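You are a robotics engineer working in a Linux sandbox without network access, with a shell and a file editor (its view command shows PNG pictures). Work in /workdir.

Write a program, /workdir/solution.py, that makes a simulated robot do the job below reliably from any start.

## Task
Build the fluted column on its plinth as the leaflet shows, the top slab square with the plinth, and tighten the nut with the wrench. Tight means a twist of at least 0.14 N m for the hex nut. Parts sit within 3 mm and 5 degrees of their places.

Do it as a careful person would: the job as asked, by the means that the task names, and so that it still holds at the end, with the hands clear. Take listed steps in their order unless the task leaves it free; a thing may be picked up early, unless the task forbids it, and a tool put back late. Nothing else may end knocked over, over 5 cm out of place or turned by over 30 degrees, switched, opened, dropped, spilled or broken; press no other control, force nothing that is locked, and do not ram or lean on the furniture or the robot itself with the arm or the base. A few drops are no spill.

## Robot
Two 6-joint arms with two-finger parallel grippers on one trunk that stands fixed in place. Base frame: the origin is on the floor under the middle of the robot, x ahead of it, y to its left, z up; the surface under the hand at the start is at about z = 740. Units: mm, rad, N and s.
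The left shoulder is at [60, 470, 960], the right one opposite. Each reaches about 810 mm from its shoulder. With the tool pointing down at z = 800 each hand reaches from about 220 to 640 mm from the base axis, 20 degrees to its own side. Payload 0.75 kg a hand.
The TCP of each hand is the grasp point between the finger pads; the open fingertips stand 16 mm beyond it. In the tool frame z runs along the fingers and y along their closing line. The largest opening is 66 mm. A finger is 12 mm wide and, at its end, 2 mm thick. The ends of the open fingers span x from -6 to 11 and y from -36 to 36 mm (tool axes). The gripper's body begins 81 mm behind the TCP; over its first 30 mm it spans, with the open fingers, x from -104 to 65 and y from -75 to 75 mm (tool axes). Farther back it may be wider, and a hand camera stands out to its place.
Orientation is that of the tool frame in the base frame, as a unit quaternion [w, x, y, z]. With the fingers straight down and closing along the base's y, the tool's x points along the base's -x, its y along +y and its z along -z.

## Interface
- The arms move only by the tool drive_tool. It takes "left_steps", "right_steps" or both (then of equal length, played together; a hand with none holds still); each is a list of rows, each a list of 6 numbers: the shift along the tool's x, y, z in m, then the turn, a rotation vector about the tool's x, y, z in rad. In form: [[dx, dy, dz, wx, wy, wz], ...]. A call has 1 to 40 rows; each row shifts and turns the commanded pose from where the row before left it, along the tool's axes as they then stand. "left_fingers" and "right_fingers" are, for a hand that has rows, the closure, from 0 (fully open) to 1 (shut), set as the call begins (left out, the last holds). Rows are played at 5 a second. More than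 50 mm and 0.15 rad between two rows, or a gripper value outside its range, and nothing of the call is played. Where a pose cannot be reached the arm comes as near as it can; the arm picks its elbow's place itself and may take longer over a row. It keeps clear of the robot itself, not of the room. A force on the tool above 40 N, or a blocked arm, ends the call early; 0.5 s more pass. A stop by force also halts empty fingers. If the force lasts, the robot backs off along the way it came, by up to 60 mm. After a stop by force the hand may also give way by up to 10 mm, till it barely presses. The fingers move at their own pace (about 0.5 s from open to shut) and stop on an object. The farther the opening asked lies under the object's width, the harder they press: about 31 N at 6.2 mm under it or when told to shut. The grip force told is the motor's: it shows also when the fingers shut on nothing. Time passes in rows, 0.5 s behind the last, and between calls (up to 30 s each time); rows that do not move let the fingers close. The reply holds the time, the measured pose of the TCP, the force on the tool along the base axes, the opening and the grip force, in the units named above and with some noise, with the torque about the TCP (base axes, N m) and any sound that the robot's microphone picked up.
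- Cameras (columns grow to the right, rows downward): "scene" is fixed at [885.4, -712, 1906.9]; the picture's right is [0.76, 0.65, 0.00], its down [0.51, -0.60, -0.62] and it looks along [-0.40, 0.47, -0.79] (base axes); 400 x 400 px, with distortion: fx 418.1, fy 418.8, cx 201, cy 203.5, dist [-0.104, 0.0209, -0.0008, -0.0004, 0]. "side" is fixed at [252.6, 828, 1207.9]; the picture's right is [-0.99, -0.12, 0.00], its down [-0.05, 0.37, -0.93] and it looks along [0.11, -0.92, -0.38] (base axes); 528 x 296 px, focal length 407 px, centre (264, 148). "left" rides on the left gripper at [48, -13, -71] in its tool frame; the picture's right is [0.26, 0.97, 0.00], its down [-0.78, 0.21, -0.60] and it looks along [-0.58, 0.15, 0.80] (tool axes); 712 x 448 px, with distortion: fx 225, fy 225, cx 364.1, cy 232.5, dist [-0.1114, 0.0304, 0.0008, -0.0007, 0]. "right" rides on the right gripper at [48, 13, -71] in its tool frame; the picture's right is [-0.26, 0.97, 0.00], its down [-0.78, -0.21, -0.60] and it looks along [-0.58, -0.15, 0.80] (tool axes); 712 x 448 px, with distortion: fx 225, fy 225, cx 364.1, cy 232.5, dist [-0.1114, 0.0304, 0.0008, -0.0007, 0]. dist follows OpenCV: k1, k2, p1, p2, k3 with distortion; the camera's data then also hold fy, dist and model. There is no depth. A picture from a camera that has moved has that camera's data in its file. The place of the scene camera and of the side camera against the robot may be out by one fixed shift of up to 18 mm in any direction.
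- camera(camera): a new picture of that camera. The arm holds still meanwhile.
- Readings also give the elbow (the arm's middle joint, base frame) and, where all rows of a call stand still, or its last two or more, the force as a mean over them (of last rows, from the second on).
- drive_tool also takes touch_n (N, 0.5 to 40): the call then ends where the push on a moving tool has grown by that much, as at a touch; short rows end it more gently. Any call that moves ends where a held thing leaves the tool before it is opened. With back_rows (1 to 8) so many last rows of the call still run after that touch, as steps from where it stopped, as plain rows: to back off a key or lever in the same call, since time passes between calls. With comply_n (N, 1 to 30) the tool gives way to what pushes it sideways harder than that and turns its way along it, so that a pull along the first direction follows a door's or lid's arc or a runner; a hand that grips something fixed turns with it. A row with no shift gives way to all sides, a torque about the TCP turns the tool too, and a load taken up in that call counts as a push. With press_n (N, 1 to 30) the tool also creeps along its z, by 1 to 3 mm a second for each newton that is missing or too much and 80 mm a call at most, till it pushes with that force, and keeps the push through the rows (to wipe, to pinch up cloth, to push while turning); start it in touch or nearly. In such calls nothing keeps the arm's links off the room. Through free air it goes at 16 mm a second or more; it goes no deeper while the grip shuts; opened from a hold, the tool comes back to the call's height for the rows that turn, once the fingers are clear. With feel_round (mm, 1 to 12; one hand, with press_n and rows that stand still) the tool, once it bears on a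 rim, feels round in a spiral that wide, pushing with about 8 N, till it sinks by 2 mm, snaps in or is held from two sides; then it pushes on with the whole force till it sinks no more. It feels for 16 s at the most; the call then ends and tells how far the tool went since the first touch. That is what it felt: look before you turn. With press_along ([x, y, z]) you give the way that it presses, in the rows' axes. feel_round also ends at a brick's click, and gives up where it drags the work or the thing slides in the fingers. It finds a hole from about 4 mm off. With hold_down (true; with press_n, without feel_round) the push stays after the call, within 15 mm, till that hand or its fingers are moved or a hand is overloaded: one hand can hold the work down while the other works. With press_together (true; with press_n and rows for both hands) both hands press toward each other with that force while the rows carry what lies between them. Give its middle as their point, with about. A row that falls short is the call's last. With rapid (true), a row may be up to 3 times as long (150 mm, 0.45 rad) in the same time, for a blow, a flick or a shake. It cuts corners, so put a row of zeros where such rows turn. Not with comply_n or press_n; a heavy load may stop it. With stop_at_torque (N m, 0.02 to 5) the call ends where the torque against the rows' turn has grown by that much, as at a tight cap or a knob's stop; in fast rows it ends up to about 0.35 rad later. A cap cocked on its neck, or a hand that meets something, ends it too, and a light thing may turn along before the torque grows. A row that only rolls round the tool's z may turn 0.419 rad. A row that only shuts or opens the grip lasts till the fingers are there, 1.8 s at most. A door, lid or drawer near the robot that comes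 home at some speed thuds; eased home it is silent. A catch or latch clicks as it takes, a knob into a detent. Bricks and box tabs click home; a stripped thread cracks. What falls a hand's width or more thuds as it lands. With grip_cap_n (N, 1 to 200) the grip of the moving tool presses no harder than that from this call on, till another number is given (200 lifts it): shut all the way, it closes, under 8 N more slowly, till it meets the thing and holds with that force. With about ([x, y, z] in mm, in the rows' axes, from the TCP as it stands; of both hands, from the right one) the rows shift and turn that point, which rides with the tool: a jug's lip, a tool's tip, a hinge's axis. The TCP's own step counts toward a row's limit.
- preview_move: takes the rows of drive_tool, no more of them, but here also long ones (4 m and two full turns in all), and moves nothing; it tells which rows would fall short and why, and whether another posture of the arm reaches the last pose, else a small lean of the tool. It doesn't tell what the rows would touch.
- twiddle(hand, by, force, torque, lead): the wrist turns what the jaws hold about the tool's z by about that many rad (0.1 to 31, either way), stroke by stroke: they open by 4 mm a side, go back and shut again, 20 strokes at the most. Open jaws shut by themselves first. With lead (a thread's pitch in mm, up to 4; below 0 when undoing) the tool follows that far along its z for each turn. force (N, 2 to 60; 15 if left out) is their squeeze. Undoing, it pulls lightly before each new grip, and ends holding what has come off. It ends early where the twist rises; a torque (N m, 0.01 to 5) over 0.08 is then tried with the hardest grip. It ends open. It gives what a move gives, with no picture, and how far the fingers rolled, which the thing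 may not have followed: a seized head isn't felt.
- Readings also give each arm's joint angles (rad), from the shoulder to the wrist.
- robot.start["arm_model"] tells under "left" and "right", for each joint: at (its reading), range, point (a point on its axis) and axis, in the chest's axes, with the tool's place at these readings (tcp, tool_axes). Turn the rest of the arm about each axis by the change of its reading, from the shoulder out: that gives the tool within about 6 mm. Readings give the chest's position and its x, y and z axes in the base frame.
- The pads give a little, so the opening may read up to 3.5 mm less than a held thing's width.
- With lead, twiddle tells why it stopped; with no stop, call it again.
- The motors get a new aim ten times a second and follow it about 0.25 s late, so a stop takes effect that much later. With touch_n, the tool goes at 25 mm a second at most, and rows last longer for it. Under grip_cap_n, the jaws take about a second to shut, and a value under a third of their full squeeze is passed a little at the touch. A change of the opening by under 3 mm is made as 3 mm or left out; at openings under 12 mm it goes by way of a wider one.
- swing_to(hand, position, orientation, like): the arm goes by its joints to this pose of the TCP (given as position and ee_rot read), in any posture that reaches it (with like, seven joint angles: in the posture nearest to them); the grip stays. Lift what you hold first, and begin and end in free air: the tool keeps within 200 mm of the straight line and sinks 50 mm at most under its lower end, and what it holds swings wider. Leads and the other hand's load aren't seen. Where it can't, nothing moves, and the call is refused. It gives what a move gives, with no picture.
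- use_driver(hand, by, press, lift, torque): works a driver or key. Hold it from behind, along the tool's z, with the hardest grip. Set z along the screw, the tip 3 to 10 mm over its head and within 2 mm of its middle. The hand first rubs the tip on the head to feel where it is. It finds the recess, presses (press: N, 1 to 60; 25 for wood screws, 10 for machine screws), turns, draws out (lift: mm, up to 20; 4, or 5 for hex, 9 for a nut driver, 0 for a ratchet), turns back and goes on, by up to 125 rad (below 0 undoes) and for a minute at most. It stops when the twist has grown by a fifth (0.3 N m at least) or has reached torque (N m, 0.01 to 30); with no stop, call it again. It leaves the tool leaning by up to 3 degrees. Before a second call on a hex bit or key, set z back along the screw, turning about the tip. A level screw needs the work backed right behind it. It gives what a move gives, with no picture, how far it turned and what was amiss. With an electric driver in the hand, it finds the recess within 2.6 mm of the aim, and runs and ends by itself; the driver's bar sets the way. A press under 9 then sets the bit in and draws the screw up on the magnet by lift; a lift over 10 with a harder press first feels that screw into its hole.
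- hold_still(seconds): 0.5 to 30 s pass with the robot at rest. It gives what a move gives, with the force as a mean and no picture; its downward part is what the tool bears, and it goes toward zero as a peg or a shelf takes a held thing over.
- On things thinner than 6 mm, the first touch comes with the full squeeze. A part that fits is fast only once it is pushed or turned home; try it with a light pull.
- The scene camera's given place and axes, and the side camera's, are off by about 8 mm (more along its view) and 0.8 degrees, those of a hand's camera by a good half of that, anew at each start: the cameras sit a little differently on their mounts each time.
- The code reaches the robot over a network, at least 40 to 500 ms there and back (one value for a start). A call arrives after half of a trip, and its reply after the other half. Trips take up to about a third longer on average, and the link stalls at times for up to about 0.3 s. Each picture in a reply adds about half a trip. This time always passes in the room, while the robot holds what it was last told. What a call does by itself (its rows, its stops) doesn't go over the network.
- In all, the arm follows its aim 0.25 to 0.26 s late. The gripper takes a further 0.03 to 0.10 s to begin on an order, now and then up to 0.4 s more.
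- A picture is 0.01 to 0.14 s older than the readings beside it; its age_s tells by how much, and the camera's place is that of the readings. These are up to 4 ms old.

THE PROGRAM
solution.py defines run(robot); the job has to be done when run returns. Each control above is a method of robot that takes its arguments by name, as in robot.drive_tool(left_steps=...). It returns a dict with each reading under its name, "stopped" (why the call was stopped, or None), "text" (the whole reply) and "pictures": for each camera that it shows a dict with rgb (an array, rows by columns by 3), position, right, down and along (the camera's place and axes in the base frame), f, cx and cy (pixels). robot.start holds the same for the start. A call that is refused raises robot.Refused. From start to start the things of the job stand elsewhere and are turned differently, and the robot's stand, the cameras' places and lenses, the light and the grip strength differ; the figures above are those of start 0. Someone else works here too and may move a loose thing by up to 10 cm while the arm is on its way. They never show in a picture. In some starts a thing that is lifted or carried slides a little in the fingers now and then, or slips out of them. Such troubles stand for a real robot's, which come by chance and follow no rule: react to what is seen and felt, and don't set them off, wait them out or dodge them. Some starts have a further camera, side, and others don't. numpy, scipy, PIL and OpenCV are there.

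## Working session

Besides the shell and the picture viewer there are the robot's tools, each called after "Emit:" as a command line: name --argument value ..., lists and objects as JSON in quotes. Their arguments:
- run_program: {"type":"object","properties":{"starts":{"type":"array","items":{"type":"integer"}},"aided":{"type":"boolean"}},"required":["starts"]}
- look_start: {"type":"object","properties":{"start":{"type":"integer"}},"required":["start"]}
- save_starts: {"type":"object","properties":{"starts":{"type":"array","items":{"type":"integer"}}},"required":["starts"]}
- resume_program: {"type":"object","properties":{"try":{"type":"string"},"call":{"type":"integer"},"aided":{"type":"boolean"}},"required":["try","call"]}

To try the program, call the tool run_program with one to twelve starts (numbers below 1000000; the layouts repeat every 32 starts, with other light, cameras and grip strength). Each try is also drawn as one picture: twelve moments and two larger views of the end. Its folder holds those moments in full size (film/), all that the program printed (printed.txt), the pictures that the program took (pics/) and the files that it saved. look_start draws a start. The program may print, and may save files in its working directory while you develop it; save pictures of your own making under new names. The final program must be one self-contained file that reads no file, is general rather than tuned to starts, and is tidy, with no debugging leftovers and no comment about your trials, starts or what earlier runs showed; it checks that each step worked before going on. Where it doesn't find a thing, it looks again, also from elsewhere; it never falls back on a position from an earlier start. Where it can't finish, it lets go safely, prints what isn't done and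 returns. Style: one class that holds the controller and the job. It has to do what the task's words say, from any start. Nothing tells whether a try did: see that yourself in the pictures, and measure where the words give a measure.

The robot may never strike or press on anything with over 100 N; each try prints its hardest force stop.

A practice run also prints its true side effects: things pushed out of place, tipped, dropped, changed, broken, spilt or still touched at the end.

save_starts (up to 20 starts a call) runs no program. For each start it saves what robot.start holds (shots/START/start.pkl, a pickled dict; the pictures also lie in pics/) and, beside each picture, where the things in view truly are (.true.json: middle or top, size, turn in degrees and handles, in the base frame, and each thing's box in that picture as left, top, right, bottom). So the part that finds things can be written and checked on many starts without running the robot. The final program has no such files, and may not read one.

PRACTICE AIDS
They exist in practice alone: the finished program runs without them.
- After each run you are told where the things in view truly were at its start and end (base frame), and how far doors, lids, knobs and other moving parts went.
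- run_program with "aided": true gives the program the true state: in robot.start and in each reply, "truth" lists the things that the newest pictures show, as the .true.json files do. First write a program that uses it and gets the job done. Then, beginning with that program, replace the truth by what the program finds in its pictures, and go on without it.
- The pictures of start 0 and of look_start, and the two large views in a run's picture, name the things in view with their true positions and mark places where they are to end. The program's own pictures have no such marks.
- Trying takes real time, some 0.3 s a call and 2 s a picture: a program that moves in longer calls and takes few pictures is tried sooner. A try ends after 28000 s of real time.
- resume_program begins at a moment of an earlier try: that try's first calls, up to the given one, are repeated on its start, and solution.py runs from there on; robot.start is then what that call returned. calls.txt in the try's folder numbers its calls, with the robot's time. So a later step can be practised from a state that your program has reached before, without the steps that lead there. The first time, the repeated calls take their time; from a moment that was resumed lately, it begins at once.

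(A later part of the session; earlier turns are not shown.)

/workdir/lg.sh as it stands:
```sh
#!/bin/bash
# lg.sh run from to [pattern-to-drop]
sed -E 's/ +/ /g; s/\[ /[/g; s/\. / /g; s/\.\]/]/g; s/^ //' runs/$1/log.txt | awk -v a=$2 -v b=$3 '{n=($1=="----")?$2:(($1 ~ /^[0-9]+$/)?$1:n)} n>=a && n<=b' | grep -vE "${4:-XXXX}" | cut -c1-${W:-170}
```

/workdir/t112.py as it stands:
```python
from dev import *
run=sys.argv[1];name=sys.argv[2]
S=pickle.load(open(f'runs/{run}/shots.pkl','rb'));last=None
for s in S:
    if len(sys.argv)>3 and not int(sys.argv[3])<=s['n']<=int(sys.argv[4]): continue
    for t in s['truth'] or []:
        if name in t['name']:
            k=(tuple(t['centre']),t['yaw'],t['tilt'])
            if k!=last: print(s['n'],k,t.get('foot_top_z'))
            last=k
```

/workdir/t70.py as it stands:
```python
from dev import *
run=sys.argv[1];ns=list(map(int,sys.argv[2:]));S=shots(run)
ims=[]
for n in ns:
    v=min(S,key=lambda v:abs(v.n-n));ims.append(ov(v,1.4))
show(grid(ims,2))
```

View /workdir/v/a.png

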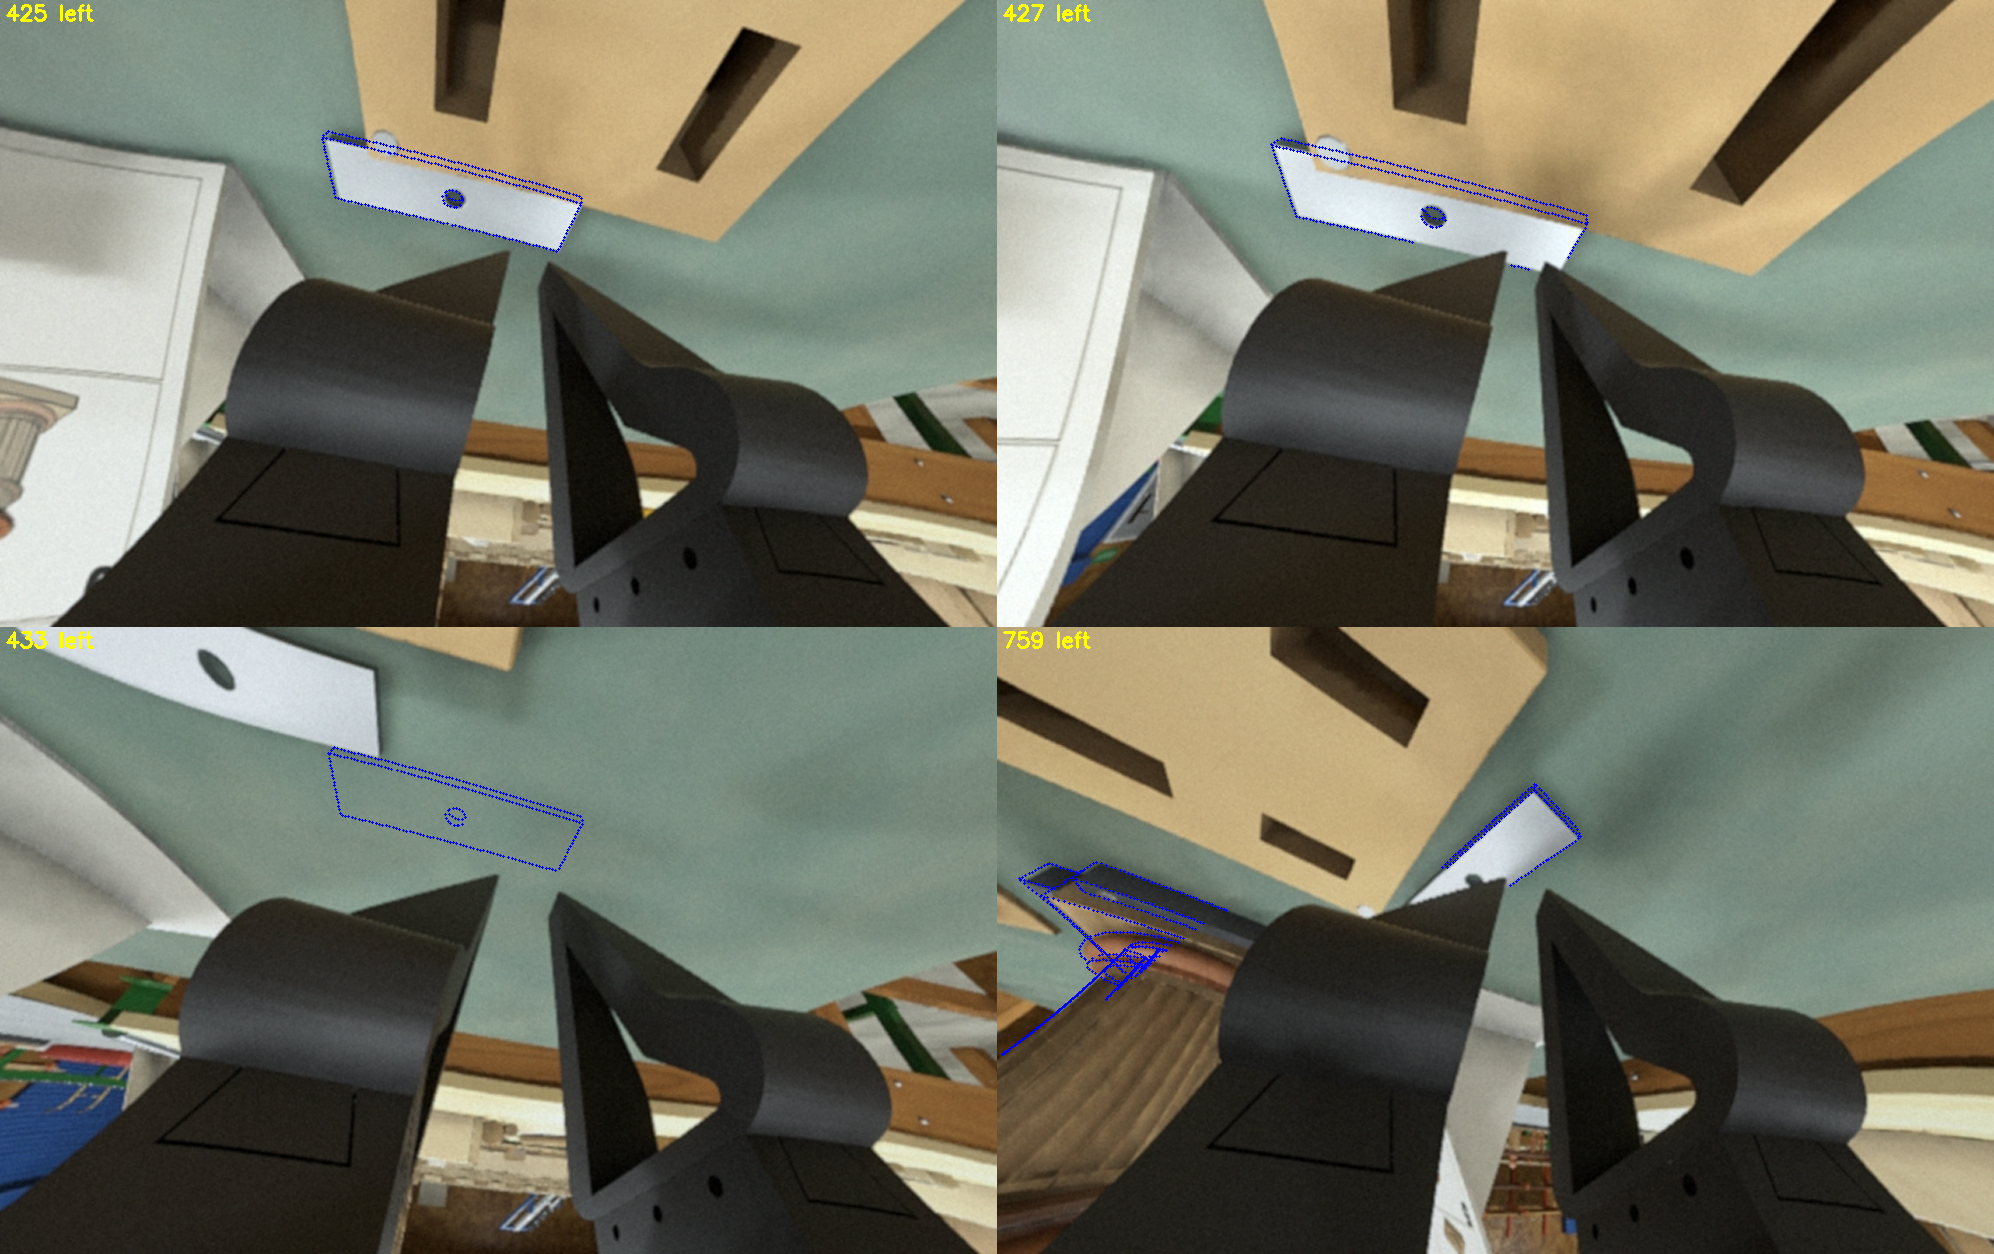

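```bash
cd /workdir; W=170 ./lg.sh 017_start171 335 375 "XXXX" | head -40; echo; W=170 ./lg.sh 017_start171 1130 1400 "spot_nut" | head -80
```

```text
338 614s gauge score 0.67 n183 doubt [0.3 0.3 0.3] moved [0.4 0.9 0.9 0.6 -0.2 1.3] local [-0.1 0.6 1.2]
341 618s let_go off [0.5 -0.1 0.9 0.3 -0.2 0.5] TRUE [-25 -25 109] r35.4 az-135 yaw -135.0 tilt 0
---- 341 618s cpu 55 next: ['fit the stave']
347 635s check stave score 0.61 n238 moved [-0.9 -0.3 0.5 -0 -0 -0.7]
349 637s check stave score 0.68 n459 moved [-0.2 -0 0.1 -0 -0 0.1]
354 645s take stave left w31.2 lean -30 cost 10.6 width 29.8 at [588 98 739]
Looking again, because the stave is not to be seen in the hand.
---- 364 665s cpu 58 next: ['fit the stave'] (in doubt)
375 682s guide z6.1 calls 1 off [-0.7 -1.7 0.7 -0.3 0.1 -0.1] F[-5 1 4]

---- 1138 1986s cpu 126 next: ['tighten the nut']
1142 1992s check spanner score 0.57 n209 moved [-0.1 -0.4 0.1 0 -0 -0.3]
1144 1995s check spanner score 0.56 n451 moved [0.2 -0 -0.1 -0 -0 0 ]
1148 2001s take spanner left w12.5 lean -10 cost 4.8 width 12.3 at [292 18 756]
1152 2007s gauge score 0.61 n211 doubt [0.1 0.2 0.4] moved [-0.3 0.7 -2.4 3.4 1.8 0.2] local [0.4 0.6 1.5]
1156 2012s gauge score 0.66 n381 doubt [0.1 0.2 0.2] moved [0.1 0.3 -0.4 -0.6 0.2 0.2] local [0.4 1 0.6]
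1156 2012s watch dist 174 elev 38 az-own 92
1158 2018s guide z199.0 calls 1 off [-1.5 0 -0.8 0.2 -0 0.1] F[-7 7 -1]
1160 2018s gauge score 0.55 n323 doubt [0.1 0.2 0.2] moved [0.2 0.2 4 -0.8 -1.8 0.3] local [0.4 0.3 0.3]
1167 2027s guide z199.0 calls 7 off [-0.6 -0.5 -1.6 0.2 0.1 0.1] F[-4 3 -2]
1169 2031s guide z199.0 calls 2 off [-0.4 -0.4 1.6 0.5 0.1 -0.8] F[-9 9 1]
1171 2031s gauge score 0.56 n328 doubt [0.1 0.2 0.2] moved [-0.5 -1.5 3 -1.6 -1.2 -0.9] local [1.9 -0.8 2.5]
1171 2031s on_flats True jaw [-1.9 -2.4 2.6 -1.2 -1.2] radial-15 yaw -61 nut T[1 -6 203] y-151.0 t2 slab T[1 -6 188] y-88.0 t2
1172 2035s twist_felt -0.12 turned 0 w12.3
1174 2035s gauge score 0.57 n305 doubt [0.1 0.2 0.2] moved [-0.1 0.6 -0.6 2.2 -0.3 0.2] local [1.3 -0.7 0.7]
1174 2035s on_flats True jaw [0.2 0.6 1.9 2.6 -0.2] radial-33 yaw -80 nut T[1 -1 201] y-166.0 t0 slab T[1 -1 186] y-88.0 t0
1175 2039s twist_felt -0.11 turned 16 w12.3
1177 2039s gauge score 0.58 n300 doubt [0.1 0.2 0.2] moved [0.1 -0.3 1.1 0 -0.6 0 ] local [1 -0.7 -0.1]
1177 2039s on_flats True jaw [-0.2 0.2 2.3 0.2 -0.6] radial-43 yaw -90 nut T[1 -1 201] y-176.0 t0 slab T[1 0 186] y-89.0 t0
1179 2044s recount turned 26 tight False strap T[1 0 195] y89.0 t0
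1181 2044s gauge score 0.58 n301 doubt [0.1 0.2 0.2] moved [0.3 0.8 1.9 0.2 -1.6 0.5] local [-0 0.2 -0.2]
1183 2051s guide z199.0 calls 1 off [1.3 0.6 0.4 0.1 -0.3 0.3] F[-7 7 -3]
1185 2051s gauge score 0.60 n361 doubt [0.1 0.2 0.2] moved [0.1 0.5 -0 -0.4 -0 0.2] local [0.9 1.1 0.6]
1188 2056s guide z199.0 calls 3 off [0.9 -0.3 0.3 -0.3 0.3 0.4] F[2 -2 1]
1189 2058s guide z199.0 calls 1 off [-0.4 -0 0.6 -0.1 0.1 0 ] F[-10 10 -2]
1191 2058s gauge score 0.62 n357 doubt [0.1 0.2 0.2] moved [0.6 0.2 -0.2 1.2 -0.8 -0 ] local [0.5 0.8 0.9]
1191 2058s on_flats True jaw [0.9 0.5 0 1.2 -0.7] radial+19 yaw -28 nut T[1 0 201] y-176.0 t0 slab T[1 0 186] y-88.0 t0
1192 2063s twist_felt 0.14 turned 26 w12.3
1194 2063s gauge score 0.58 n379 doubt [0.1 0.2 0.2] moved [-0.1 0.9 -1.5 1.6 0.4 0.5] local [1.1 0.4 0.2]
1194 2063s on_flats True jaw [-0.3 0.4 0.1 1.6 0.5] radial+2 yaw -45 nut T[1 0 201] y170.0 t0 slab T[1 1 186] y-89.0 t0
1195 2067s twist_felt 0.12 turned 40 w12.3
1197 2067s gauge score 0.55 n331 doubt [0.1 0.2 0.2] moved [-0.5 0.4 -1.1 -0.2 1.8 0.3] local [1.5 0.4 0.8]
1197 2067s on_flats True jaw [-0.3 0.2 -0.2 0 1.9] radial-15 yaw -62 nut T[1 0 201] y153.0 t0 slab T[1 0 186] y-89.0 t0
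1198 2071s twist_felt 0.20 turned 58 w12.3
1200 2071s gauge score 0.51 n305 doubt [0.1 0.2 0.3] moved [-0.7 -1.8 -0 -3.9 0.9 -0.5] local [1.3 0 0.9]
1200 2071s on_flats True jaw [-0.7 0.2 -0.5 -4.1 1.2] radial-32 yaw -79 nut T[4 0 202] y136.0 t1 slab T[4 0 187] y-90.0 t1
1201 2075s twist_felt 0.25 turned 75 w12.3
1203 2075s gauge score 0.55 n306 doubt [0.1 0.2 0.2] moved [0.5 0.7 2.8 1.6 -1.9 0.4] local [1.2 -0.1 1.4]
1203 2075s on_flats False jaw [-0.6 3.1 0.7 1.2 -1.4] radial-41 yaw -88 nut T[6 0 203] y127.0 t2 slab T[5 0 187] y-90.0 t2
1205 2080s recount turned 84 tight False strap T[1 -1 195] y87.0 t0
1207 2080s gauge score 0.60 n302 doubt [0.1 0.2 0.2] moved [-0.1 -1 1.2 -0.4 -0.5 -0.9] local [0.1 -0.2 -0.1]
!! call 1209 drive_tool stopped in row 6 (left hand): the held thing left the tool; the commanded pose is now the measured one []
Looking again, because the left arm was stopped: stopped in row 6 (left hand): the held thing left the tool; the commanded pose is now the measured one.
---- 1211 2093s cpu 135 next: ['tighten the nut'] (in doubt)
1217 2104s free_hand left
1218 2105s free_hand right
OUT OF TIME
END calls 1276 t 2200 cpu 136 rss 444 left ['tighten the nut', 'put the spanner back']
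```

```bash
cd /workdir; W=170 ./lg.sh 017_start182 480 560 "XXXX" | head -50; echo; W=170 ./lg.sh 017_start182 1180 1400 "spot_nut" | head -60
```

```text
481 774s check stave score 0.69 n296 moved [-0.6 0.1 -0.2 -0 -0 0.3]
484 779s take stave left w28.8 lean -50 cost 13.8 width 27.7 at [756 226 736]
487 785s gauge score 0.75 n151 doubt [0.6 0.3 0.2] moved [-0 0.3 0.3 0.2 0.1 -0.1] local [0 0 0]
489 788s guide z6.3 calls 2 off [-1.4 -1.7 1 -0.3 -0 -0 ] F[-4 5 0]
490 790s guide z0.3 calls 1 off [-0 -0.1 -0.3 -0.3 -0.1 -0.4] F[2 -2 2]
493 794s let_go off [-0.4 -0.5 -0.2 0.3 0.9 -0.2] TRUE [-103 -144 81] r177.0 az-126 yaw 92.0 tilt 0
499 804s check stave score 0.42 n160 moved [1 -1.2 0.4 -0.1 -0.1 3.5]
501 807s check stave score 0.46 n338 moved [0.5 0.5 0.7 -0 -0.2 -0.4]
504 812s take stave right w9.6 lean -40 cost 5.6 width 8.5 at [411 -104 738]
507 816s gauge score 0.69 n166 doubt [0.2 0.7 0.3] moved [1 -0 0.1 0 -0.3 -1 ] local [-0.7 0.2 1.9]
511 821s guide z50.0 calls 4 off [1 0.6 -0.2 0.1 -0.3 0.3] F[6 9 -0]
513 824s guide z50.0 calls 2 off [-0.3 -0 0.8 -0.1 -0.3 -0.5] F[2 2 3]
515 827s guide z38.0 calls 2 off [0.1 -0.2 2 -0.1 -0.1 0.2] F[-0 -1 3]
516 827s gauge score 0.55 n118 doubt [0.3 0.8 0.3] moved [-0.4 0.2 0 0 0.2 0.5] local [-0 0.5 1.3]
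519 832s let_go off [0.4 0 0.5 -0.1 -0.2 -1.4] TRUE [-26 26 109] r36.8 az135 yaw 135.0 tilt 0
---- 519 832s cpu 55 next: ['fit the neck ring']
523 838s check neck ring score 0.61 n178 moved [0 -1.9 0.5 -0 0 -0.1]
525 840s check neck ring score 0.62 n351 moved [-0.1 -0 -0.1 -0 0 0.5]
528 845s take neck ring right w10.0 lean -40 cost 4.5 width 8.6 at [436 -304 738]
532 852s gauge score 0.58 n157 doubt [0.3 0.2 0.2] moved [-0.7 0.5 1.3 -0.1 1.9 -0.5] local [-0.3 0.4 2.2]
536 858s gauge score 0.50 n272 doubt [0.3 0.2 0.1] moved [1.8 1.4 1.4 -0.6 -0.6 0.8] local [0.7 0.8 2.1]
536 858s watch dist 199 elev 41 az-own -119
540 863s guide z193.8 calls 4 off [-0.7 0.7 -0.5 0.1 -0.3 -0.2] F[10 10 -0]
544 878s guide z183.7 calls 4 off [0.3 -1.5 2.3 -0.1 -0.1 -0 ] F[-2 -4 1]
546 878s gauge score 0.54 n225 doubt [0.2 0.2 0.2] moved [-0.5 -0 0.2 0 0.5 -1.6] local [0.3 1.4 1 ]
547 882s guide z205.7 calls 1 off [1 -0.3 5.1 -0.1 -0.2 0.1] F[-1 -0 -4]
549 882s gauge score 0.51 n277 doubt [0.3 0.2 0.1] moved [1.6 0.9 1.4 0.4 0.2 1.3] local [0 0.5 1.8]
553 889s guide z193.8 calls 4 off [-0.3 0.4 -0.6 0.1 -0.4 -0.2] F[6 7 -3]
Looking again, because the right arm cannot reach that far.
---- 553 889s cpu 57 next: ['fit the neck ring'] (in doubt)
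559 903s gauge score 0.71 n151 doubt [0.3 0.3 0.2] moved [-3.4 -2 -1.4 -0.5 2.1 0.3] local [0 0 0]
560 905s guide z6.3 calls 1 off [-1.9 -0.1 -0.5 0.1 0.5 -0.2] F[-3 -1 2]

---- 1194 2032s cpu 101 next: ['tighten the nut']
1198 2038s check spanner score 0.52 n221 moved [1.5 -0.7 -0.8 -0 0 0.1]
1200 2040s check spanner score 0.49 n481 moved [0.3 0.3 -1.7 -0 0 0.2]
1203 2045s take spanner left w12.5 lean -20 cost 4.6 width 12.2 at [333 14 753]
1207 2051s gauge score 0.45 n241 doubt [0.1 0.3 0.4] moved [0 -3 2 -14.6 1.8 -1.5] local [0.1 -1.1 -0.3]
1211 2057s gauge score 0.50 n368 doubt [0.1 0.3 0.2] moved [-0.5 0.5 -1.1 -5.9 3.1 1.1] local [0.7 -0.9 -0.6]
1211 2057s watch dist 173 elev 46 az-own 96
1216 2066s guide z199.0 calls 4 off [-0.8 0.6 -0.9 -0.2 0.2 0.1] F[0 -1 2]
1218 2066s gauge score 0.42 n388 doubt [0.1 0.2 0.3] moved [-0.1 -0.3 2.9 -2.2 -0.8 -0.2] local [0.9 -1 0.1]
1221 2070s guide z199.0 calls 3 off [0.5 -0.1 0.9 -0.1 -0.1 0.1] F[-7 6 -1]
1222 2073s guide z199.0 calls 1 off [0.3 -1.3 0.1 -0.2 -0 -0.1] F[-6 5 -0]
1224 2073s gauge score 0.45 n386 doubt [0.1 0.2 0.3] moved [-0.5 -2.2 3.7 -0.6 -2.4 -1.4] local [0.5 -0.4 -0.1]
1224 2073s on_flats False jaw [1 -3.9 3.8 -0.7 -2.4] radial-5 yaw -49 nut T[0 -1 202] y-79.0 t0 slab T[0 -1 187] y-179.0 t0
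1226 2080s guide z199.0 calls 2 off [0.2 -1.6 0 -0.2 0 0 ] F[7 -8 -1]
1228 2080s gauge score 0.53 n338 doubt [0.1 0.2 0.3] moved [-0.4 0.7 4.6 22.1 -7.2 0.3] local [0.3 -0.8 -0.3]
1228 2080s on_flats False jaw [0.2 -0.4 4.9 22 -7 ] radial-5 yaw -48 nut T[0 -1 202] y-79.0 t0 slab T[0 -1 187] y-179.0 t0
1231 2096s guide z199.0 calls 3 off [-0.1 -0.5 -1.6 0.4 0.2 -0.5] F[9 -8 0]
1233 2096s gauge score 0.52 n309 doubt [0.1 0.2 0.2] moved [-0.1 0.9 5.2 0.3 -3.6 0.3] local [0.6 -1 -0.5]
1233 2096s on_flats False jaw [0 0.4 3.8 0.7 -3.5] radial-4 yaw -47 nut T[0 -1 202] y-79.0 t0 slab T[0 -1 187] y-179.0 t0
1235 2101s recount turned 0 tight False strap T[-1 0 196] y93.0 t0
1237 2101s gauge score 0.48 n310 doubt [0.1 0.2 0.2] moved [0.5 -0.4 4.4 -0 -2.8 -0.1] local [-0.2 -0.3 -0.7]
1239 2106s guide z199.0 calls 1 off [-0.9 -0.3 0.3 -0.1 0.2 0.1] F[-8 6 -1]
1241 2106s gauge score 0.50 n313 doubt [0.1 0.2 0.2] moved [0.2 0.2 -0.6 0.1 0.1 0.1] local [0.7 -0.9 -0.7]
1242 2108s guide z199.0 calls 1 off [0.6 0.2 -0.4 0.1 -0 0.2] F[-8 7 -3]
1244 2112s guide z199.0 calls 2 off [0.2 0.4 1.2 0.2 -0.2 -0.6] F[-6 4 3]
1246 2112s gauge score 0.44 n316 doubt [0.1 0.2 0.3] moved [-0.3 -1 5 2.4 -3.3 -0.6] local [3.4 -4 0.9]
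1246 2112s on_flats False jaw [-3.8 -0.9 4.4 2.7 -3.4] radial-5 yaw -48 nut T[7 -9 206] y-61.0 t3 slab T[6 -8 191] y-178.0 t3
1248 2118s guide z199.0 calls 2 off [-1 1.1 1.2 0.3 0.2 -0.3] F[-14 12 -0]
1250 2118s gauge score 0.53 n312 doubt [0.1 0.2 0.3] moved [0.5 1.5 1.2 -0.7 -1.1 0.9] local [1.2 -1.5 0.5]
1250 2118s on_flats False jaw [3.3 2.6 2.9 -0.5 -1 ] radial-3 yaw -46 nut T[12 -9 207] y-53.0 t4 slab T[11 -8 192] y-179.0 t4
1253 2131s guide z199.0 calls 3 off [-1.7 -0.9 -1.9 0 0.5 -0.2] F[7 -5 0]
1255 2131s gauge score 0.48 n314 doubt [0.1 0.2 0.2] moved [0.2 0.1 5.1 -1.1 -2.8 0.1] local [2.2 -1.4 2.5]
1255 2131s on_flats True jaw [-1.6 -1.5 1.3 -1 -2.3] radial-3 yaw -47 nut T[6 -8 206] y-46.0 t3 slab T[6 -7 191] y-179.0 t3
1256 2135s twist_felt -0.17 turned 0 w12.2
1258 2135s gauge score 0.52 n312 doubt [0.1 0.2 0.2] moved [-0.7 -2.7 2.3 -0.7 -1 -1.2] local [1.6 -2 2.6]
1258 2135s on_flats True jaw [-2.4 -0.8 2.3 -0.6 -0.6] radial-23 yaw -66 nut T[5 -8 206] y-55.0 t2 slab T[5 -7 190] y-179.0 t2
Looking again, because the left arm cannot turn that far.
---- 1259 2140s cpu 108 next: ['tighten the nut'] (in doubt)
1265 2152s gauge score 0.54 n208 doubt [0.1 0.2 0.3] moved [0.5 2 -0.1 -0.6 0.1 0.9] local [0.2 -0.8 0.5]
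1266 2154s guide z21.8 calls 1 off [-0.1 -0.3 -1.3 -0.3 0.2 0.2] F[0 -1 2]
1267 2156s guide z15.8 calls 1 off [0.5 0 3 -0.1 0.1 0.2] F[-1 2 11]
1270 2161s let_go off [-0.9 1.1 1.7 -0.4 0.8 0.6] TRUE [-180 49 20] r186.6 az165 yaw -90.0 tilt 2
1273 2168s free_hand left
1274 2169s free_hand right
OUT OF TIME
END calls 1294 t 2203 cpu 109 rss 418 left ['tighten the nut']
```

```bash
cd /workdir; W=200 ./lg.sh 017_start179 60 200 "XXXX" | head -50; cat src/40_find.py
```

```text
70 110s find_workplace plinth [514.7 -13.1 741.3] G [-0.3 -3.1 1.3] fixtures [('leaflet', [801.0, -244.0]), ('rack', [486.0, 228.0]), ('tool board', [360.0, 18.0])]
70 110s take_stock 20 views fitted 1 missing [] | stave[492, 384, 823] stave[284, 155, 821] stave[680, 325, 824] stave[536, 114, 823] stave[684, 259, 823] stave[627, 91, 823] stave[315, 217, 822] flar
75 135s check base ring score 0.70 n287 moved [0 0.6 0.1 -0 0 0 ]
77 137s check base ring score 0.68 n591 moved [0.1 -0.1 -0.1 -0 0 0.6]
83 146s take base ring right w15.5 lean -30 cost 5.0 width 13.0 at [428 -218 742]
87 155s gauge score 0.62 n299 doubt [0.2 0.1 0.2] moved [0.3 2.4 1.9 -0.6 2.1 -1.7] local [-0.1 -0.5 0.7]
89 159s guide z33.0 calls 2 off [-0.9 0.1 -1.5 -0.2 -0.3 -0.8] F[0 2 1]
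90 159s gauge score 0.61 n298 doubt [0.2 0.1 0.2] moved [-0.1 -0.2 -0.2 -0 -0 0 ] local [0.2 -0.4 0.8]
94 163s guide z30.5 calls 4 off [-0.2 -0.2 -0.4 0.3 0.4 0.7] F[-2 -3 2]
98 168s guide z25.9 calls 4 off [0.8 -0.2 -0.4 -0.2 0.3 0.6] F[-3 -2 5]
101 172s let_go off [1.3 -0.4 1.5 -1.2 2 0.1] TRUE [-2 -1 36] r2.2 az-153 yaw 78.0 tilt 2
Could not fit the base ring this time.
---- 101 172s cpu 20 next: ['fit the base ring']
101 172s set_aside [] False
Looking again, because there is no way to carry the base ring.
---- 101 172s cpu 22 next: ['fit the base ring'] (in doubt)
104 180s free_hand right
105 181s free_hand left
170 282s take_stock 20 views fitted 1 missing [] | stave[492, 384, 823] stave[627, 91, 823] stave[536, 114, 823] stave[315, 217, 822] stave[284, 155, 822] stave[680, 325, 823] stave[683, 259, 823] fla
174 309s check base ring score 0.60 n328 moved [0.2 1 0.6 -0.4 0 -0.5]
176 312s check base ring score 0.58 n710 moved [0 0.2 -0 -0.1 -0.3 -0.3]
183 321s take base ring right w15.5 lean 30 cost 10.3 width 13.4 at [513 -14 768]
186 323s gauge score 0.48 n456 doubt [0.1 0.1 0.1] moved [-0 2.6 7.7 0.1 4.2 -2.9] local [-1.3 -0.5 1.1]
188 326s guide z33.0 calls 2 off [0.2 1 -1.6 0.1 -0 0.3] F[-7 -6 2]
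189 326s gauge score 0.54 n447 doubt [0.1 0.1 0.1] moved [0.3 -0.9 -2.2 -1.8 1.9 -1.6] local [-1 -0.7 1.2]
194 332s guide z30.5 calls 5 off [-0.4 -0.1 0.7 -0 0.2 0.2] F[-8 -8 1]
196 335s guide z25.0 calls 2 off [-0.1 -0.8 -0.3 -0.3 -0.5 -0.7] F[-7 -6 2]
199 339s let_go off [-0.1 -0.5 -0.3 -0.8 0 -1 ] TRUE [1 0 34] r1.0 az0 yaw 75.0 tilt 0
---- 199 339s cpu 45 next: ['fit the stave']


# ---------------------------------------------------------------- finding things on the table

CELL, CORNER, CELLS = 2.5, np.array([150.0, -750.0]), (320, 600)
# Colours, against the table's: how much redder and how much yellower, and by how much each may differ.
BARE, WOOD, RED_WOOD, DARK_WOOD = (0, 0, 0.09, 0.05), (0.44, -0.03, 0.17, 0.06), (0.62, -0.12, 0.17, 0.06), (0.36, -0.12, 0.17, 0.06)
STEEL, BRASS, COVERED = (0.16, -0.155, 0.11, 0.06), (0.4, 0.25, 0.25, 0.17), None
# For each kind its colour and the steps (degrees) in which it is turned in the search.
LOOKS = {PLINTH.name: (WOOD, 10), LEAFLET.name: (COVERED, 2), RACK.name: (COVERED, 5), BOARD.name: (COVERED, 5),
         BASE_RING.name: (RED_WOOD, 90), FLARED_RING.name: (RED_WOOD, 90), NECK_RING.name: (DARK_WOOD, 90), SLAB.name: (WOOD, 10),
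         SPANNER.name: (STEEL, 4), STRAP.name: (STEEL, 8), NUT.name: (BRASS, 90), STAVE.name: (WOOD, 5)}
# The order in which lying things are searched for, and the heights over the table at which they may lie.
SEARCH = [([BASE_RING, FLARED_RING, NECK_RING, SLAB], (0, 20)), ([SPANNER], (RAIL_TOP, 0)), ([STRAP], (0, 15)), ([STAVE], (0, 18)),
          ([NUT], (BOARD_TOP, PEG_TOP))]


def place_of(cells):
    return CORNER + CELL * (np.asarray(cells) + 0.5)


def ground(z, every):
    """Points at this height over the middles of the cells, taken so many at a time each way."""
    return np.dstack([place_of((np.moveaxis(np.indices(np.array(CELLS) // every), 0, -1) + 0.5) * every - 0.5),
                      np.full(np.array(CELLS) // every, z)])


WITHIN_REACH = np.min([np.linalg.norm(ground(0, 1)[..., :2] - SHOULDER[hand][:2], axis=2) for hand in SIDE], 0) < 790


def peaks(image, least, count, apart=25.0):
    """The cells of the highest peaks, so far apart at least."""
    image, cells, reach = image.copy(), [], int(apart / CELL)
    while len(cells) < count and image.max() > least:
        cells.append(np.unravel_index(image.argmax(), image.shape))
        cv2.circle(image, (int(cells[-1][1]), int(cells[-1][0])), reach, 0, -1)
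    return cells


def stencil(mesh, pose):
    """A filter for the mesh's shape from above, against a narrow band round it."""
    points = apply(pose, mesh.points)[:, :2] / CELL
    half = int(np.abs(points).max()) + 5
    mask = np.zeros((2 * half + 1,) * 2, np.uint8)
    for corners in np.round((points[mesh.triangles][..., ::-1] + half) * 16).astype(np.int32):
        cv2.fillConvexPoly(mask, corners, 1, cv2.LINE_8, 4)
    band = cv2.dilate(mask, np.ones((7, 7), np.uint8)) - mask
    return (mask / mask.sum() - 0.85 * band / band.sum()).astype(np.float32)


def outside(things):
    """1 for the cells that lie under none of these things, else 0."""
    mask = np.ones(CELLS, np.float32)
    for thing in things:
        corners = (apply(thing.pose, thing.kind.mesh.points)[:, :2] - CORNER) / CELL
        outline = cv2.convexHull(corners[:, ::-1].astype(np.int32))
        cv2.polylines(cv2.fillConvexPoly(mask, outline, 0), [outline], True, 0, 11 if thing.kind is LEAFLET else 1)
    return mask


def nearest_views(views, point, count):
    """The pictures that show a point from closest."""
    return sorted((view for view in views if view.shows(view.project(point), 10)),
                  key=lambda view: np.linalg.norm(view.eye - point))[:count]


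class Survey:
    """What a set of pictures from above tells about the table."""

    def __init__(self, views):
        self.views, self.tint, self.layers = views, {}, {}
        for hand in SIDE:
            seen = [(view, view.project(ground(TABLE, 8)[5:-8, 12:-12])) for view in views if view.hand == hand]
            colours = np.vstack([sample(view.tones, pixels[view.shows(pixels)]) for view, pixels in seen] + [np.zeros((1, 3))])[:, 1:]
            some = colours[::len(colours) // 200 + 1]
            near = np.linalg.norm(some[:, None] - colours, axis=2) < 0.05
            self.tint[hand] = colours[near[near.sum(1).argmax()]].mean(0).astype(np.float32)
        bare = cv2.morphologyEx((self.layer(TABLE, BARE) > 0.4).astype(np.uint8), cv2.MORPH_OPEN, np.ones((15, 15), np.uint8))
        if not bare.any():
            raise Trouble("the table is not to be seen")
        table = cv2.fillConvexPoly(np.zeros(CELLS, np.uint8), cv2.convexHull(cv2.findNonZero(bare)), 1)
        self.inland = CELL * (ndimage.distance_transform_edt(np.pad(table, 1))[1:-1, 1:-1] - ndimage.distance_transform_edt(1 - table))

    def forget_pictures(self):
        self.views, self.layers = [], {}

    def margin(self, points):
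        """How far inside the table's edge these points lie."""
        return ndimage.map_coordinates(self.inland, ((np.atleast_2d(points)[:, :2] - CORNER) / CELL - 0.5).T, order=1, cval=-99)

    def match(self, view, tones, colour):
        """How well (0 to 1) these tones of a picture match a colour."""
        red, yellow = np.moveaxis(tones[..., 1:] - self.tint[view.hand], -1, 0)
        return 1 / (1 + (((red - colour[0]) / colour[2]) ** 2 + ((yellow - 0.4 * red - colour[1]) / colour[3]) ** 2) ** 3)

    def likeness(self, kind, pose, views):
        """The share of a thing at this pose that has its kind's colour in these pictures."""
        corners = apply(pose, kind.mesh.points)[kind.mesh.triangles]
        normals = np.cross(corners[:, 1] - corners[:, 0], corners[:, 2] - corners[:, 0])
        matched, total = 0.0, 1e-9
        for view in views:
            pixels = view.project(corners.mean(1))
            areas = np.abs((normals * unit(corners[:, 0] - view.eye)).sum(1)) * view.shows(pixels)
            matched += areas @ self.match(view, sample(view.tones, pixels), LOOKS[kind.name][0])
            total += areas.sum()
        return matched / total

    def layer(self, z, colour):
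        """For each cell, the share of the pictures that show this colour at this height over it."""
        if colour is COVERED:
            return np.clip(1 - self.layer(z, BARE) / 0.12, 0, 1)
        if (round(z), colour) not in self.layers:
            points, total = ground(z, 4), np.zeros(CELLS + (2,), np.float32)
            for view in self.views:
                where = np.dstack([view.project(points), 1 / (1 + ((points - view.eye) ** 2).sum(2) / 350 ** 2)])
                where = cv2.resize(where.astype(np.float32), CELLS[::-1])
                image = np.dstack([view.clear * self.match(view, view.tones, colour), view.clear]).astype(np.float32)
                total += cv2.remap(image, where[..., 0], where[..., 1], cv2.INTER_LINEAR) * where[..., 2:]
            self.layers[round(z), colour] = total[..., 0] / (total[..., 1] + 0.3)
        return self.layers[round(z), colour]

    def shapes(self, kind, level, count, known=(), least=0.08):
        """Poses, clear of the known things, at which a kind's shape from above stands out in its colour, lying on this level."""
        colour, step = LOOKS[kind.name]
        rest = levelled(kind.mesh, rot_y(-np.pi / 2) if kind is STAVE else np.eye(4), level)
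        rest = shift(*-apply(rest, kind.mesh.middle)[:2]) @ rest
        z = level if colour is COVERED else level + 0.8 * (12 if kind is STAVE else kind.height)
        layer = self.layer(z, colour) * outside(known) * (self.inland > (0 if colour in (COVERED, STEEL) else -40))
        if colour is not COVERED:
            layer = layer * WITHIN_REACH * (self.layer(z, BARE) < 0.3)
        best, yaws = np.zeros(CELLS, np.float32), np.zeros(CELLS)
        for yaw in deg(np.arange(0, 360 / max(kind.turns, 2), step)):
            fit = cv2.filter2D(layer.astype(np.float32), -1, stencil(kind.mesh, rot_z(yaw) @ rest), borderType=cv2.BORDER_CONSTANT)
            yaws[fit > best], best = yaw, np.maximum(best, fit)
        return [shift(*place_of(cell)) @ rot_z(yaws[cell]) @ rest
                for cell in peaks(best, max(least, 0.5 * best.max()), count, max(14, kind.mesh.radius / 3))]

    def posts(self, level, known):
        """Poses of upright staves wherever something of wood stands on this level, clear of the known things."""
        wood = np.array([self.layer(level + z, WOOD) for z in (55, 85, 115, 145)])
        wood = cv2.GaussianBlur(((wood.mean(0) + wood.min(0)) / 2) ** 2, (0, 0), 1.8) * outside(known) * (self.inland > -10)
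        wood *= wood == ndimage.maximum_filter(wood, 7)
        return [shift(*place_of(cell), level) for cell in peaks(wood, 0.4, 12, 14)]
```

```bash
cd /workdir; cat t84.py; python3 t112.py 017_start182 wrench 1190 1262; python3 t112.py 017_start182 spanner 1190 1262;  sed -n 100,211p src/25_mesh.py
```

```text
"""crops round the nut: t84.py run n... (raw and overlay)"""
from dev import *
run=sys.argv[1];ns=list(map(int,sys.argv[2:]));S=shots(run);ims=[]
for n in ns:
    v=min(S,key=lambda v:abs(v.n-n));P=v.items[0][1];c=apply(P,(0,0,200));sp=[p for k,p,h,ih in v.items if k is SPANNER][0]
    c=(c+sp[:3,3])/2 if np.linalg.norm(c-sp[:3,3])<60 else sp[:3,3]
    a=overlay(v,[],4,centre=c,r=56);b=overlay(v,[(k.mesh,p) for k,p,h,ih in v.items if k in(SPANNER,NUT,STRAP)],4,centre=c,r=56)
    cv2.putText(a,'%d %s'%(v.n,v.hand),(5,20),0,.7,(255,255,0),2);ims.append(np.vstack([a,b]))
show(grid(ims,4))
1193 ((335.0, 90.0, 759.0), -90.0, 2) [754.0, 764.0]
1207 ((419.0, 62.0, 950.0), -15.0, 2) [945.0, 956.0]
1210 ((418.0, 62.0, 949.0), -15.0, 2) [943.0, 954.0]
1211 ((418.0, 62.0, 948.0), -15.0, 2) [943.0, 954.0]
1217 ((465.0, 120.0, 941.0), -60.0, 19) [929.0, 952.0]
1223 ((476.0, 105.0, 942.0), -61.0, 22) [927.0, 956.0]
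1224 ((477.0, 105.0, 942.0), -61.0, 22) [927.0, 956.0]
1227 ((476.0, 105.0, 941.0), -61.0, 22) [927.0, 956.0]
1232 ((477.0, 106.0, 940.0), -61.0, 4) [929.0, 951.0]
1235 ((457.0, 119.0, 946.0), -57.0, 4) [937.0, 956.0]
1236 ((457.0, 119.0, 947.0), -57.0, 4) [937.0, 957.0]
1240 ((463.0, 120.0, 940.0), -60.0, 1) [934.0, 946.0]
1245 ((477.0, 106.0, 942.0), -62.0, 4) [931.0, 953.0]
1249 ((480.0, 105.0, 944.0), -60.0, 4) [933.0, 955.0]
1254 ((475.0, 107.0, 941.0), -60.0, 5) [930.0, 953.0]
1255 ((475.0, 107.0, 942.0), -60.0, 5) [930.0, 953.0]
1257 ((500.0, 117.0, 944.0), -79.0, 3) [935.0, 953.0]
1258 ((501.0, 117.0, 944.0), -79.0, 3) [935.0, 953.0]
    across *= np.where((across * outward).sum(1) < 0, -1, 1)[:, None]
    return Record(points=points, pixels=pixels, across=across, outline=outline[edge], edge=edge, share=share)


def sample(image, pixels):
    flat = np.ascontiguousarray(pixels.reshape(-1, 2), np.float32)
    padded = np.resize(flat, (-(-len(flat) // 512), 512, 2)) if len(flat) else np.zeros((1, 1, 2), np.float32)
    values = cv2.remap(image, padded, None, cv2.INTER_LINEAR, borderMode=cv2.BORDER_REPLICATE)
    return values.reshape(-1, *image.shape[2:])[:len(flat)].reshape(pixels.shape[:-1] + image.shape[2:])


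def edge_profiles(view, edges, reach):
    """Strength (0 to 1) of the picture's edges across each point, every half pixel out to reach."""
    offsets = np.arange(-reach - 1, reach + 1.25, 0.5)
    along = edges.across[:, ::-1] * [1, -1]
    lines = edges.pixels[:, None] + edges.across[:, None] * offsets[:, None]
    colour = sum(sample(view.tones, lines + along[:, None] * step) for step in (-1.3, 0, 1.3)) / 3
    change = np.linalg.norm(colour[:, 4:] - colour[:, :-4], axis=2)
    return offsets[2:-2], change


def edge_candidates(view, edges, reach, count=4):
    """For each point the places (pixels across) and weights of the few clearest edges near it."""
    offsets, change = edge_profiles(view, edges, reach)
    left, middle, right = change[:, :-2], change[:, 1:-1], change[:, 2:]
    peaks = np.where((middle > left) & (middle >= right), middle, 0)
    places = offsets[1:-1] + 0.25 * (right - left) / np.maximum(2 * middle - left - right, 1e-6) * (peaks > 0)
    best = np.argsort(-peaks, axis=1)[:, :count]
    strength = np.take_along_axis(peaks, best, 1) ** 2
    return np.take_along_axis(places, best, 1), strength / (strength + CLEAR_EDGE ** 2)


CLEAR_EDGE = 0.09


def nearest_edges(places, weights, predicted, spread):
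    """Soft choice among each point's candidates: the miss in pixels and how much it counts."""
    miss = places - predicted[:, None]
    belief = weights * np.exp(-0.5 * (miss / spread) ** 2)
    total = belief.sum(1)
    return (belief * miss).sum(1) / (total + 1e-9), total / (total + 0.25), belief.max(1)


def fit_pose(mesh, pose, views, spread, reaches=(6, 3), blockers=(), spacing=4.0, carrier=None):
    """Moves the mesh until its edges lie on the pictures' edges.

    spread: how far (mm, rad, in the mesh's own axes) the pose may be off, or a matrix of six such ways.
    With a carrier, the pose is in that hand's axes.
    The score (0 to 1) is the share of its visible edges that the pictures bear out; support also counts how many they are."""
    spread, spacing = np.diag(spread) if np.ndim(spread) == 1 else spread, min(spacing, mesh.radius / 5)
    change, score, normal, count = np.zeros(6), 0.0, np.eye(6), 0
    for reach in reaches:
        slopes, places, weights = [], [], []
        for view in views:
            here = (view.tools[carrier] if carrier else np.eye(4)) @ pose @ twist_pose(spread @ change)
            other = OTHER[view.hand]
            edges = visible_edges(view, mesh, here, spacing, [*blockers, (hand_mesh(round(view.widths[other])), view.tools[other])])
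            if len(edges.points):
                moved = [view.project(apply(here, edges.points + 0.2 * axis)) - edges.pixels for axis in np.eye(3)]
                slope = np.einsum("knj,nj->nk", moved, edges.across) / 0.2
                slopes.append(np.c_[slope, np.cross(edges.points, slope)] @ spread)
                found = edge_candidates(view, edges, reach)
                places.append(found[0])
                weights.append(found[1])
        if not slopes:
            break
        slope, places, weights, step = np.vstack(slopes), np.vstack(places), np.vstack(weights), np.zeros(6)
        for width in np.geomspace(reach * 0.55, max(0.7, reach * 0.2), 7):
            miss, counts, _ = nearest_edges(places, weights, slope @ step, width)
            weighted = slope.T * counts / (2.0 * width ** 2 + 1)
            normal = weighted @ slope + np.eye(6)
            step += np.linalg.solve(normal, weighted @ miss - change - step)
        change += step
        score, count = nearest_edges(places, weights, slope @ step, 0.9)[2].mean(), len(slope)
    return Record(pose=pose @ twist_pose(spread @ change), score=score, count=count, support=(score - 0.2) * count,
                  doubt=np.sqrt(np.diag(spread @ np.linalg.inv(normal) @ spread.T)))


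def spread_about(pivot, spread):
    """The matrix for fit_pose of a spread that is given in the axes of pivot, a pose in the mesh's own."""
    R, arm = pivot[:3, :3], np.cross(pivot[:3, 3], pivot[:3, :3].T).T
    return np.block([[R, arm], [np.zeros((3, 3)), R]]) * spread


def joined(things, pose):
    """One mesh, in the axes of this pose, of several (mesh, pose)."""
    return make_mesh(*[(apply(inv(pose) @ place, mesh.points), mesh.triangles) for mesh, place in things])


def best_fit(mesh, poses, views, spread, blockers=(), carrier=None):
    """The best of the fits that start from these poses."""
    rough = [fit_pose(mesh, pose, views, spread, (12, 6, 3), blockers, 7.0, carrier) for pose in poses]
    return fit_pose(mesh, max(rough, key=lambda fit: fit.support).pose, views, spread, (4, 3), blockers, 4.0, carrier)


def fit_on_level(mesh, pose, views, across, up, tilt, yaw, reaches, blockers=(), spacing=4.0):
    """fit_pose with a spread in level axes about the mesh's middle."""
    pivot = inv(pose) @ shift(*apply(pose, mesh.middle))
    return fit_pose(mesh, pose, views, spread_about(pivot, [across, across, up, tilt, tilt, yaw]), reaches, blockers, spacing)


def levelled(mesh, pose, floor):
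    """The nearest pose at which one of the mesh's axes is upright and its origin's level, or else its lowest point, is on the floor."""
    axis = np.abs(pose[2, :3]).argmax()
    T, lean = pose.copy(), np.cross(pose[:3, axis] * np.sign(pose[2, axis]), UP)
    T[:3, :3] = Rotation.from_rotvec(unit(lean) * np.arcsin(np.linalg.norm(lean))).as_matrix() @ pose[:3, :3]
    T[:3, 3] += apply(pose, mesh.middle) - apply(T, mesh.middle)
    return shift(z=floor - min(apply(T, mesh.points)[:, 2].min(), T[2, 3])) @ T


def is_level(pose):
    return np.abs(pose[2, :3]).max() > 0.9997
```

```bash
cd /workdir; python3 t70.py 017_start182 1200 1207 1211 1217; sed -n 1,45p src/25_mesh.py | head -5; grep -n "class View" -A45 src/*.py | head -80
```

```text
# ---------------------------------------------------------------- shapes, and fitting them to pictures

def loft(sections, closed=False):
src/10_geom.py:188:class View:
src/10_geom.py-189-    """A hand camera's picture, with both arms' motor angles and openings at that time."""
src/10_geom.py-190-
src/10_geom.py-191-    def __init__(self, hand, picture, joints, widths, errors):
src/10_geom.py-192-        self.hand, self.joints, self.widths = hand, joints, widths
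src/10_geom.py-193-        self.rgb = np.ascontiguousarray(picture["rgb"][:, :, :3])
src/10_geom.py-194-        self.focal = np.array([picture["f"], picture.get("fy", picture["f"])], float)
src/10_geom.py-195-        self.centre = np.array([picture["cx"], picture["cy"]], float) - 0.5
src/10_geom.py-196-        self.dist = np.array(picture.get("dist", np.zeros(5)), float)
src/10_geom.py-197-        self.adopt(errors)
src/10_geom.py-198-
src/10_geom.py-199-    def adopt(self, errors):
src/10_geom.py-200-        """Works out where the tools and the camera were, and which pixels the own fingers leave clear."""
src/10_geom.py-201-        self.tools = {hand: true_tool(hand, self.joints[hand], errors[hand]) for hand in SIDE}
src/10_geom.py-202-        self.pose = self.camera_pose(errors[self.hand])
src/10_geom.py-203-        self.eye = self.pose[:3, 3]
src/10_geom.py-204-        covered = np.zeros(self.rgb.shape[:2], np.uint8)
src/10_geom.py-205-        for side in (-1, 1):
src/10_geom.py-206-            corners = np.array(finger_sections(self.widths[self.hand], side))
src/10_geom.py-207-            points = apply(self.tools[self.hand], np.linspace(corners[:-1], corners[1:], 8).reshape(-1, 3))
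src/10_geom.py-208-            pixels = self.project(points[(points - self.eye) @ self.pose[:3, 2] > 2])
src/10_geom.py-209-            cv2.fillConvexPoly(covered, cv2.convexHull(np.clip(pixels, -3000, 3000).astype(np.int32)), 1)
src/10_geom.py-210-        rim = 9 if errors[self.hand].any() else 45
src/10_geom.py-211-        self.clear = cv2.dilate(covered, np.ones((rim, rim), np.uint8)) == 0
src/10_geom.py-212-
src/10_geom.py-213-    def move(self, T):
src/10_geom.py-214-        """Takes the camera and its hand to have stood elsewhere."""
src/10_geom.py-215-        self.pose, self.tools[self.hand] = T @ self.pose, T @ self.tools[self.hand]
src/10_geom.py-216-        self.eye = self.pose[:3, 3]
src/10_geom.py-217-
src/10_geom.py-218-    @functools.cached_property
src/10_geom.py-219-    def tones(self):
src/10_geom.py-220-        """Brightness and two colour differences, on a scale on which light and shade count alike."""
src/10_geom.py-221-        r, g, b = np.log(cv2.GaussianBlur(self.rgb.astype(np.float32), (0, 0), 0.6) + 25).transpose(2, 0, 1)
src/10_geom.py-222-        return np.dstack([(r + g + b) / 3, 1.6 * (r - g), 0.8 * (g - b)])
src/10_geom.py-223-
src/10_geom.py-224-    def camera_pose(self, errors):
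src/10_geom.py-225-        return true_tool(self.hand, self.joints[self.hand], errors) @ MOUNT[self.hand] @ twist_pose(errors[6:12])
src/10_geom.py-226-
src/10_geom.py-227-    def project(self, points):
src/10_geom.py-228-        """Pixels of points in the base frame; far outside the picture for what lies behind or beside it."""
src/10_geom.py-229-        local = (points - self.eye) @ self.pose[:3, :3]
src/10_geom.py-230-        depth = np.maximum(local[..., 2], 1e-3)
src/10_geom.py-231-        x, y = local[..., 0] / depth, local[..., 1] / depth
src/10_geom.py-232-        r2 = np.minimum(x * x + y * y, 6.0)
src/10_geom.py-233-        k1, k2, p1, p2, k3 = self.dist
```

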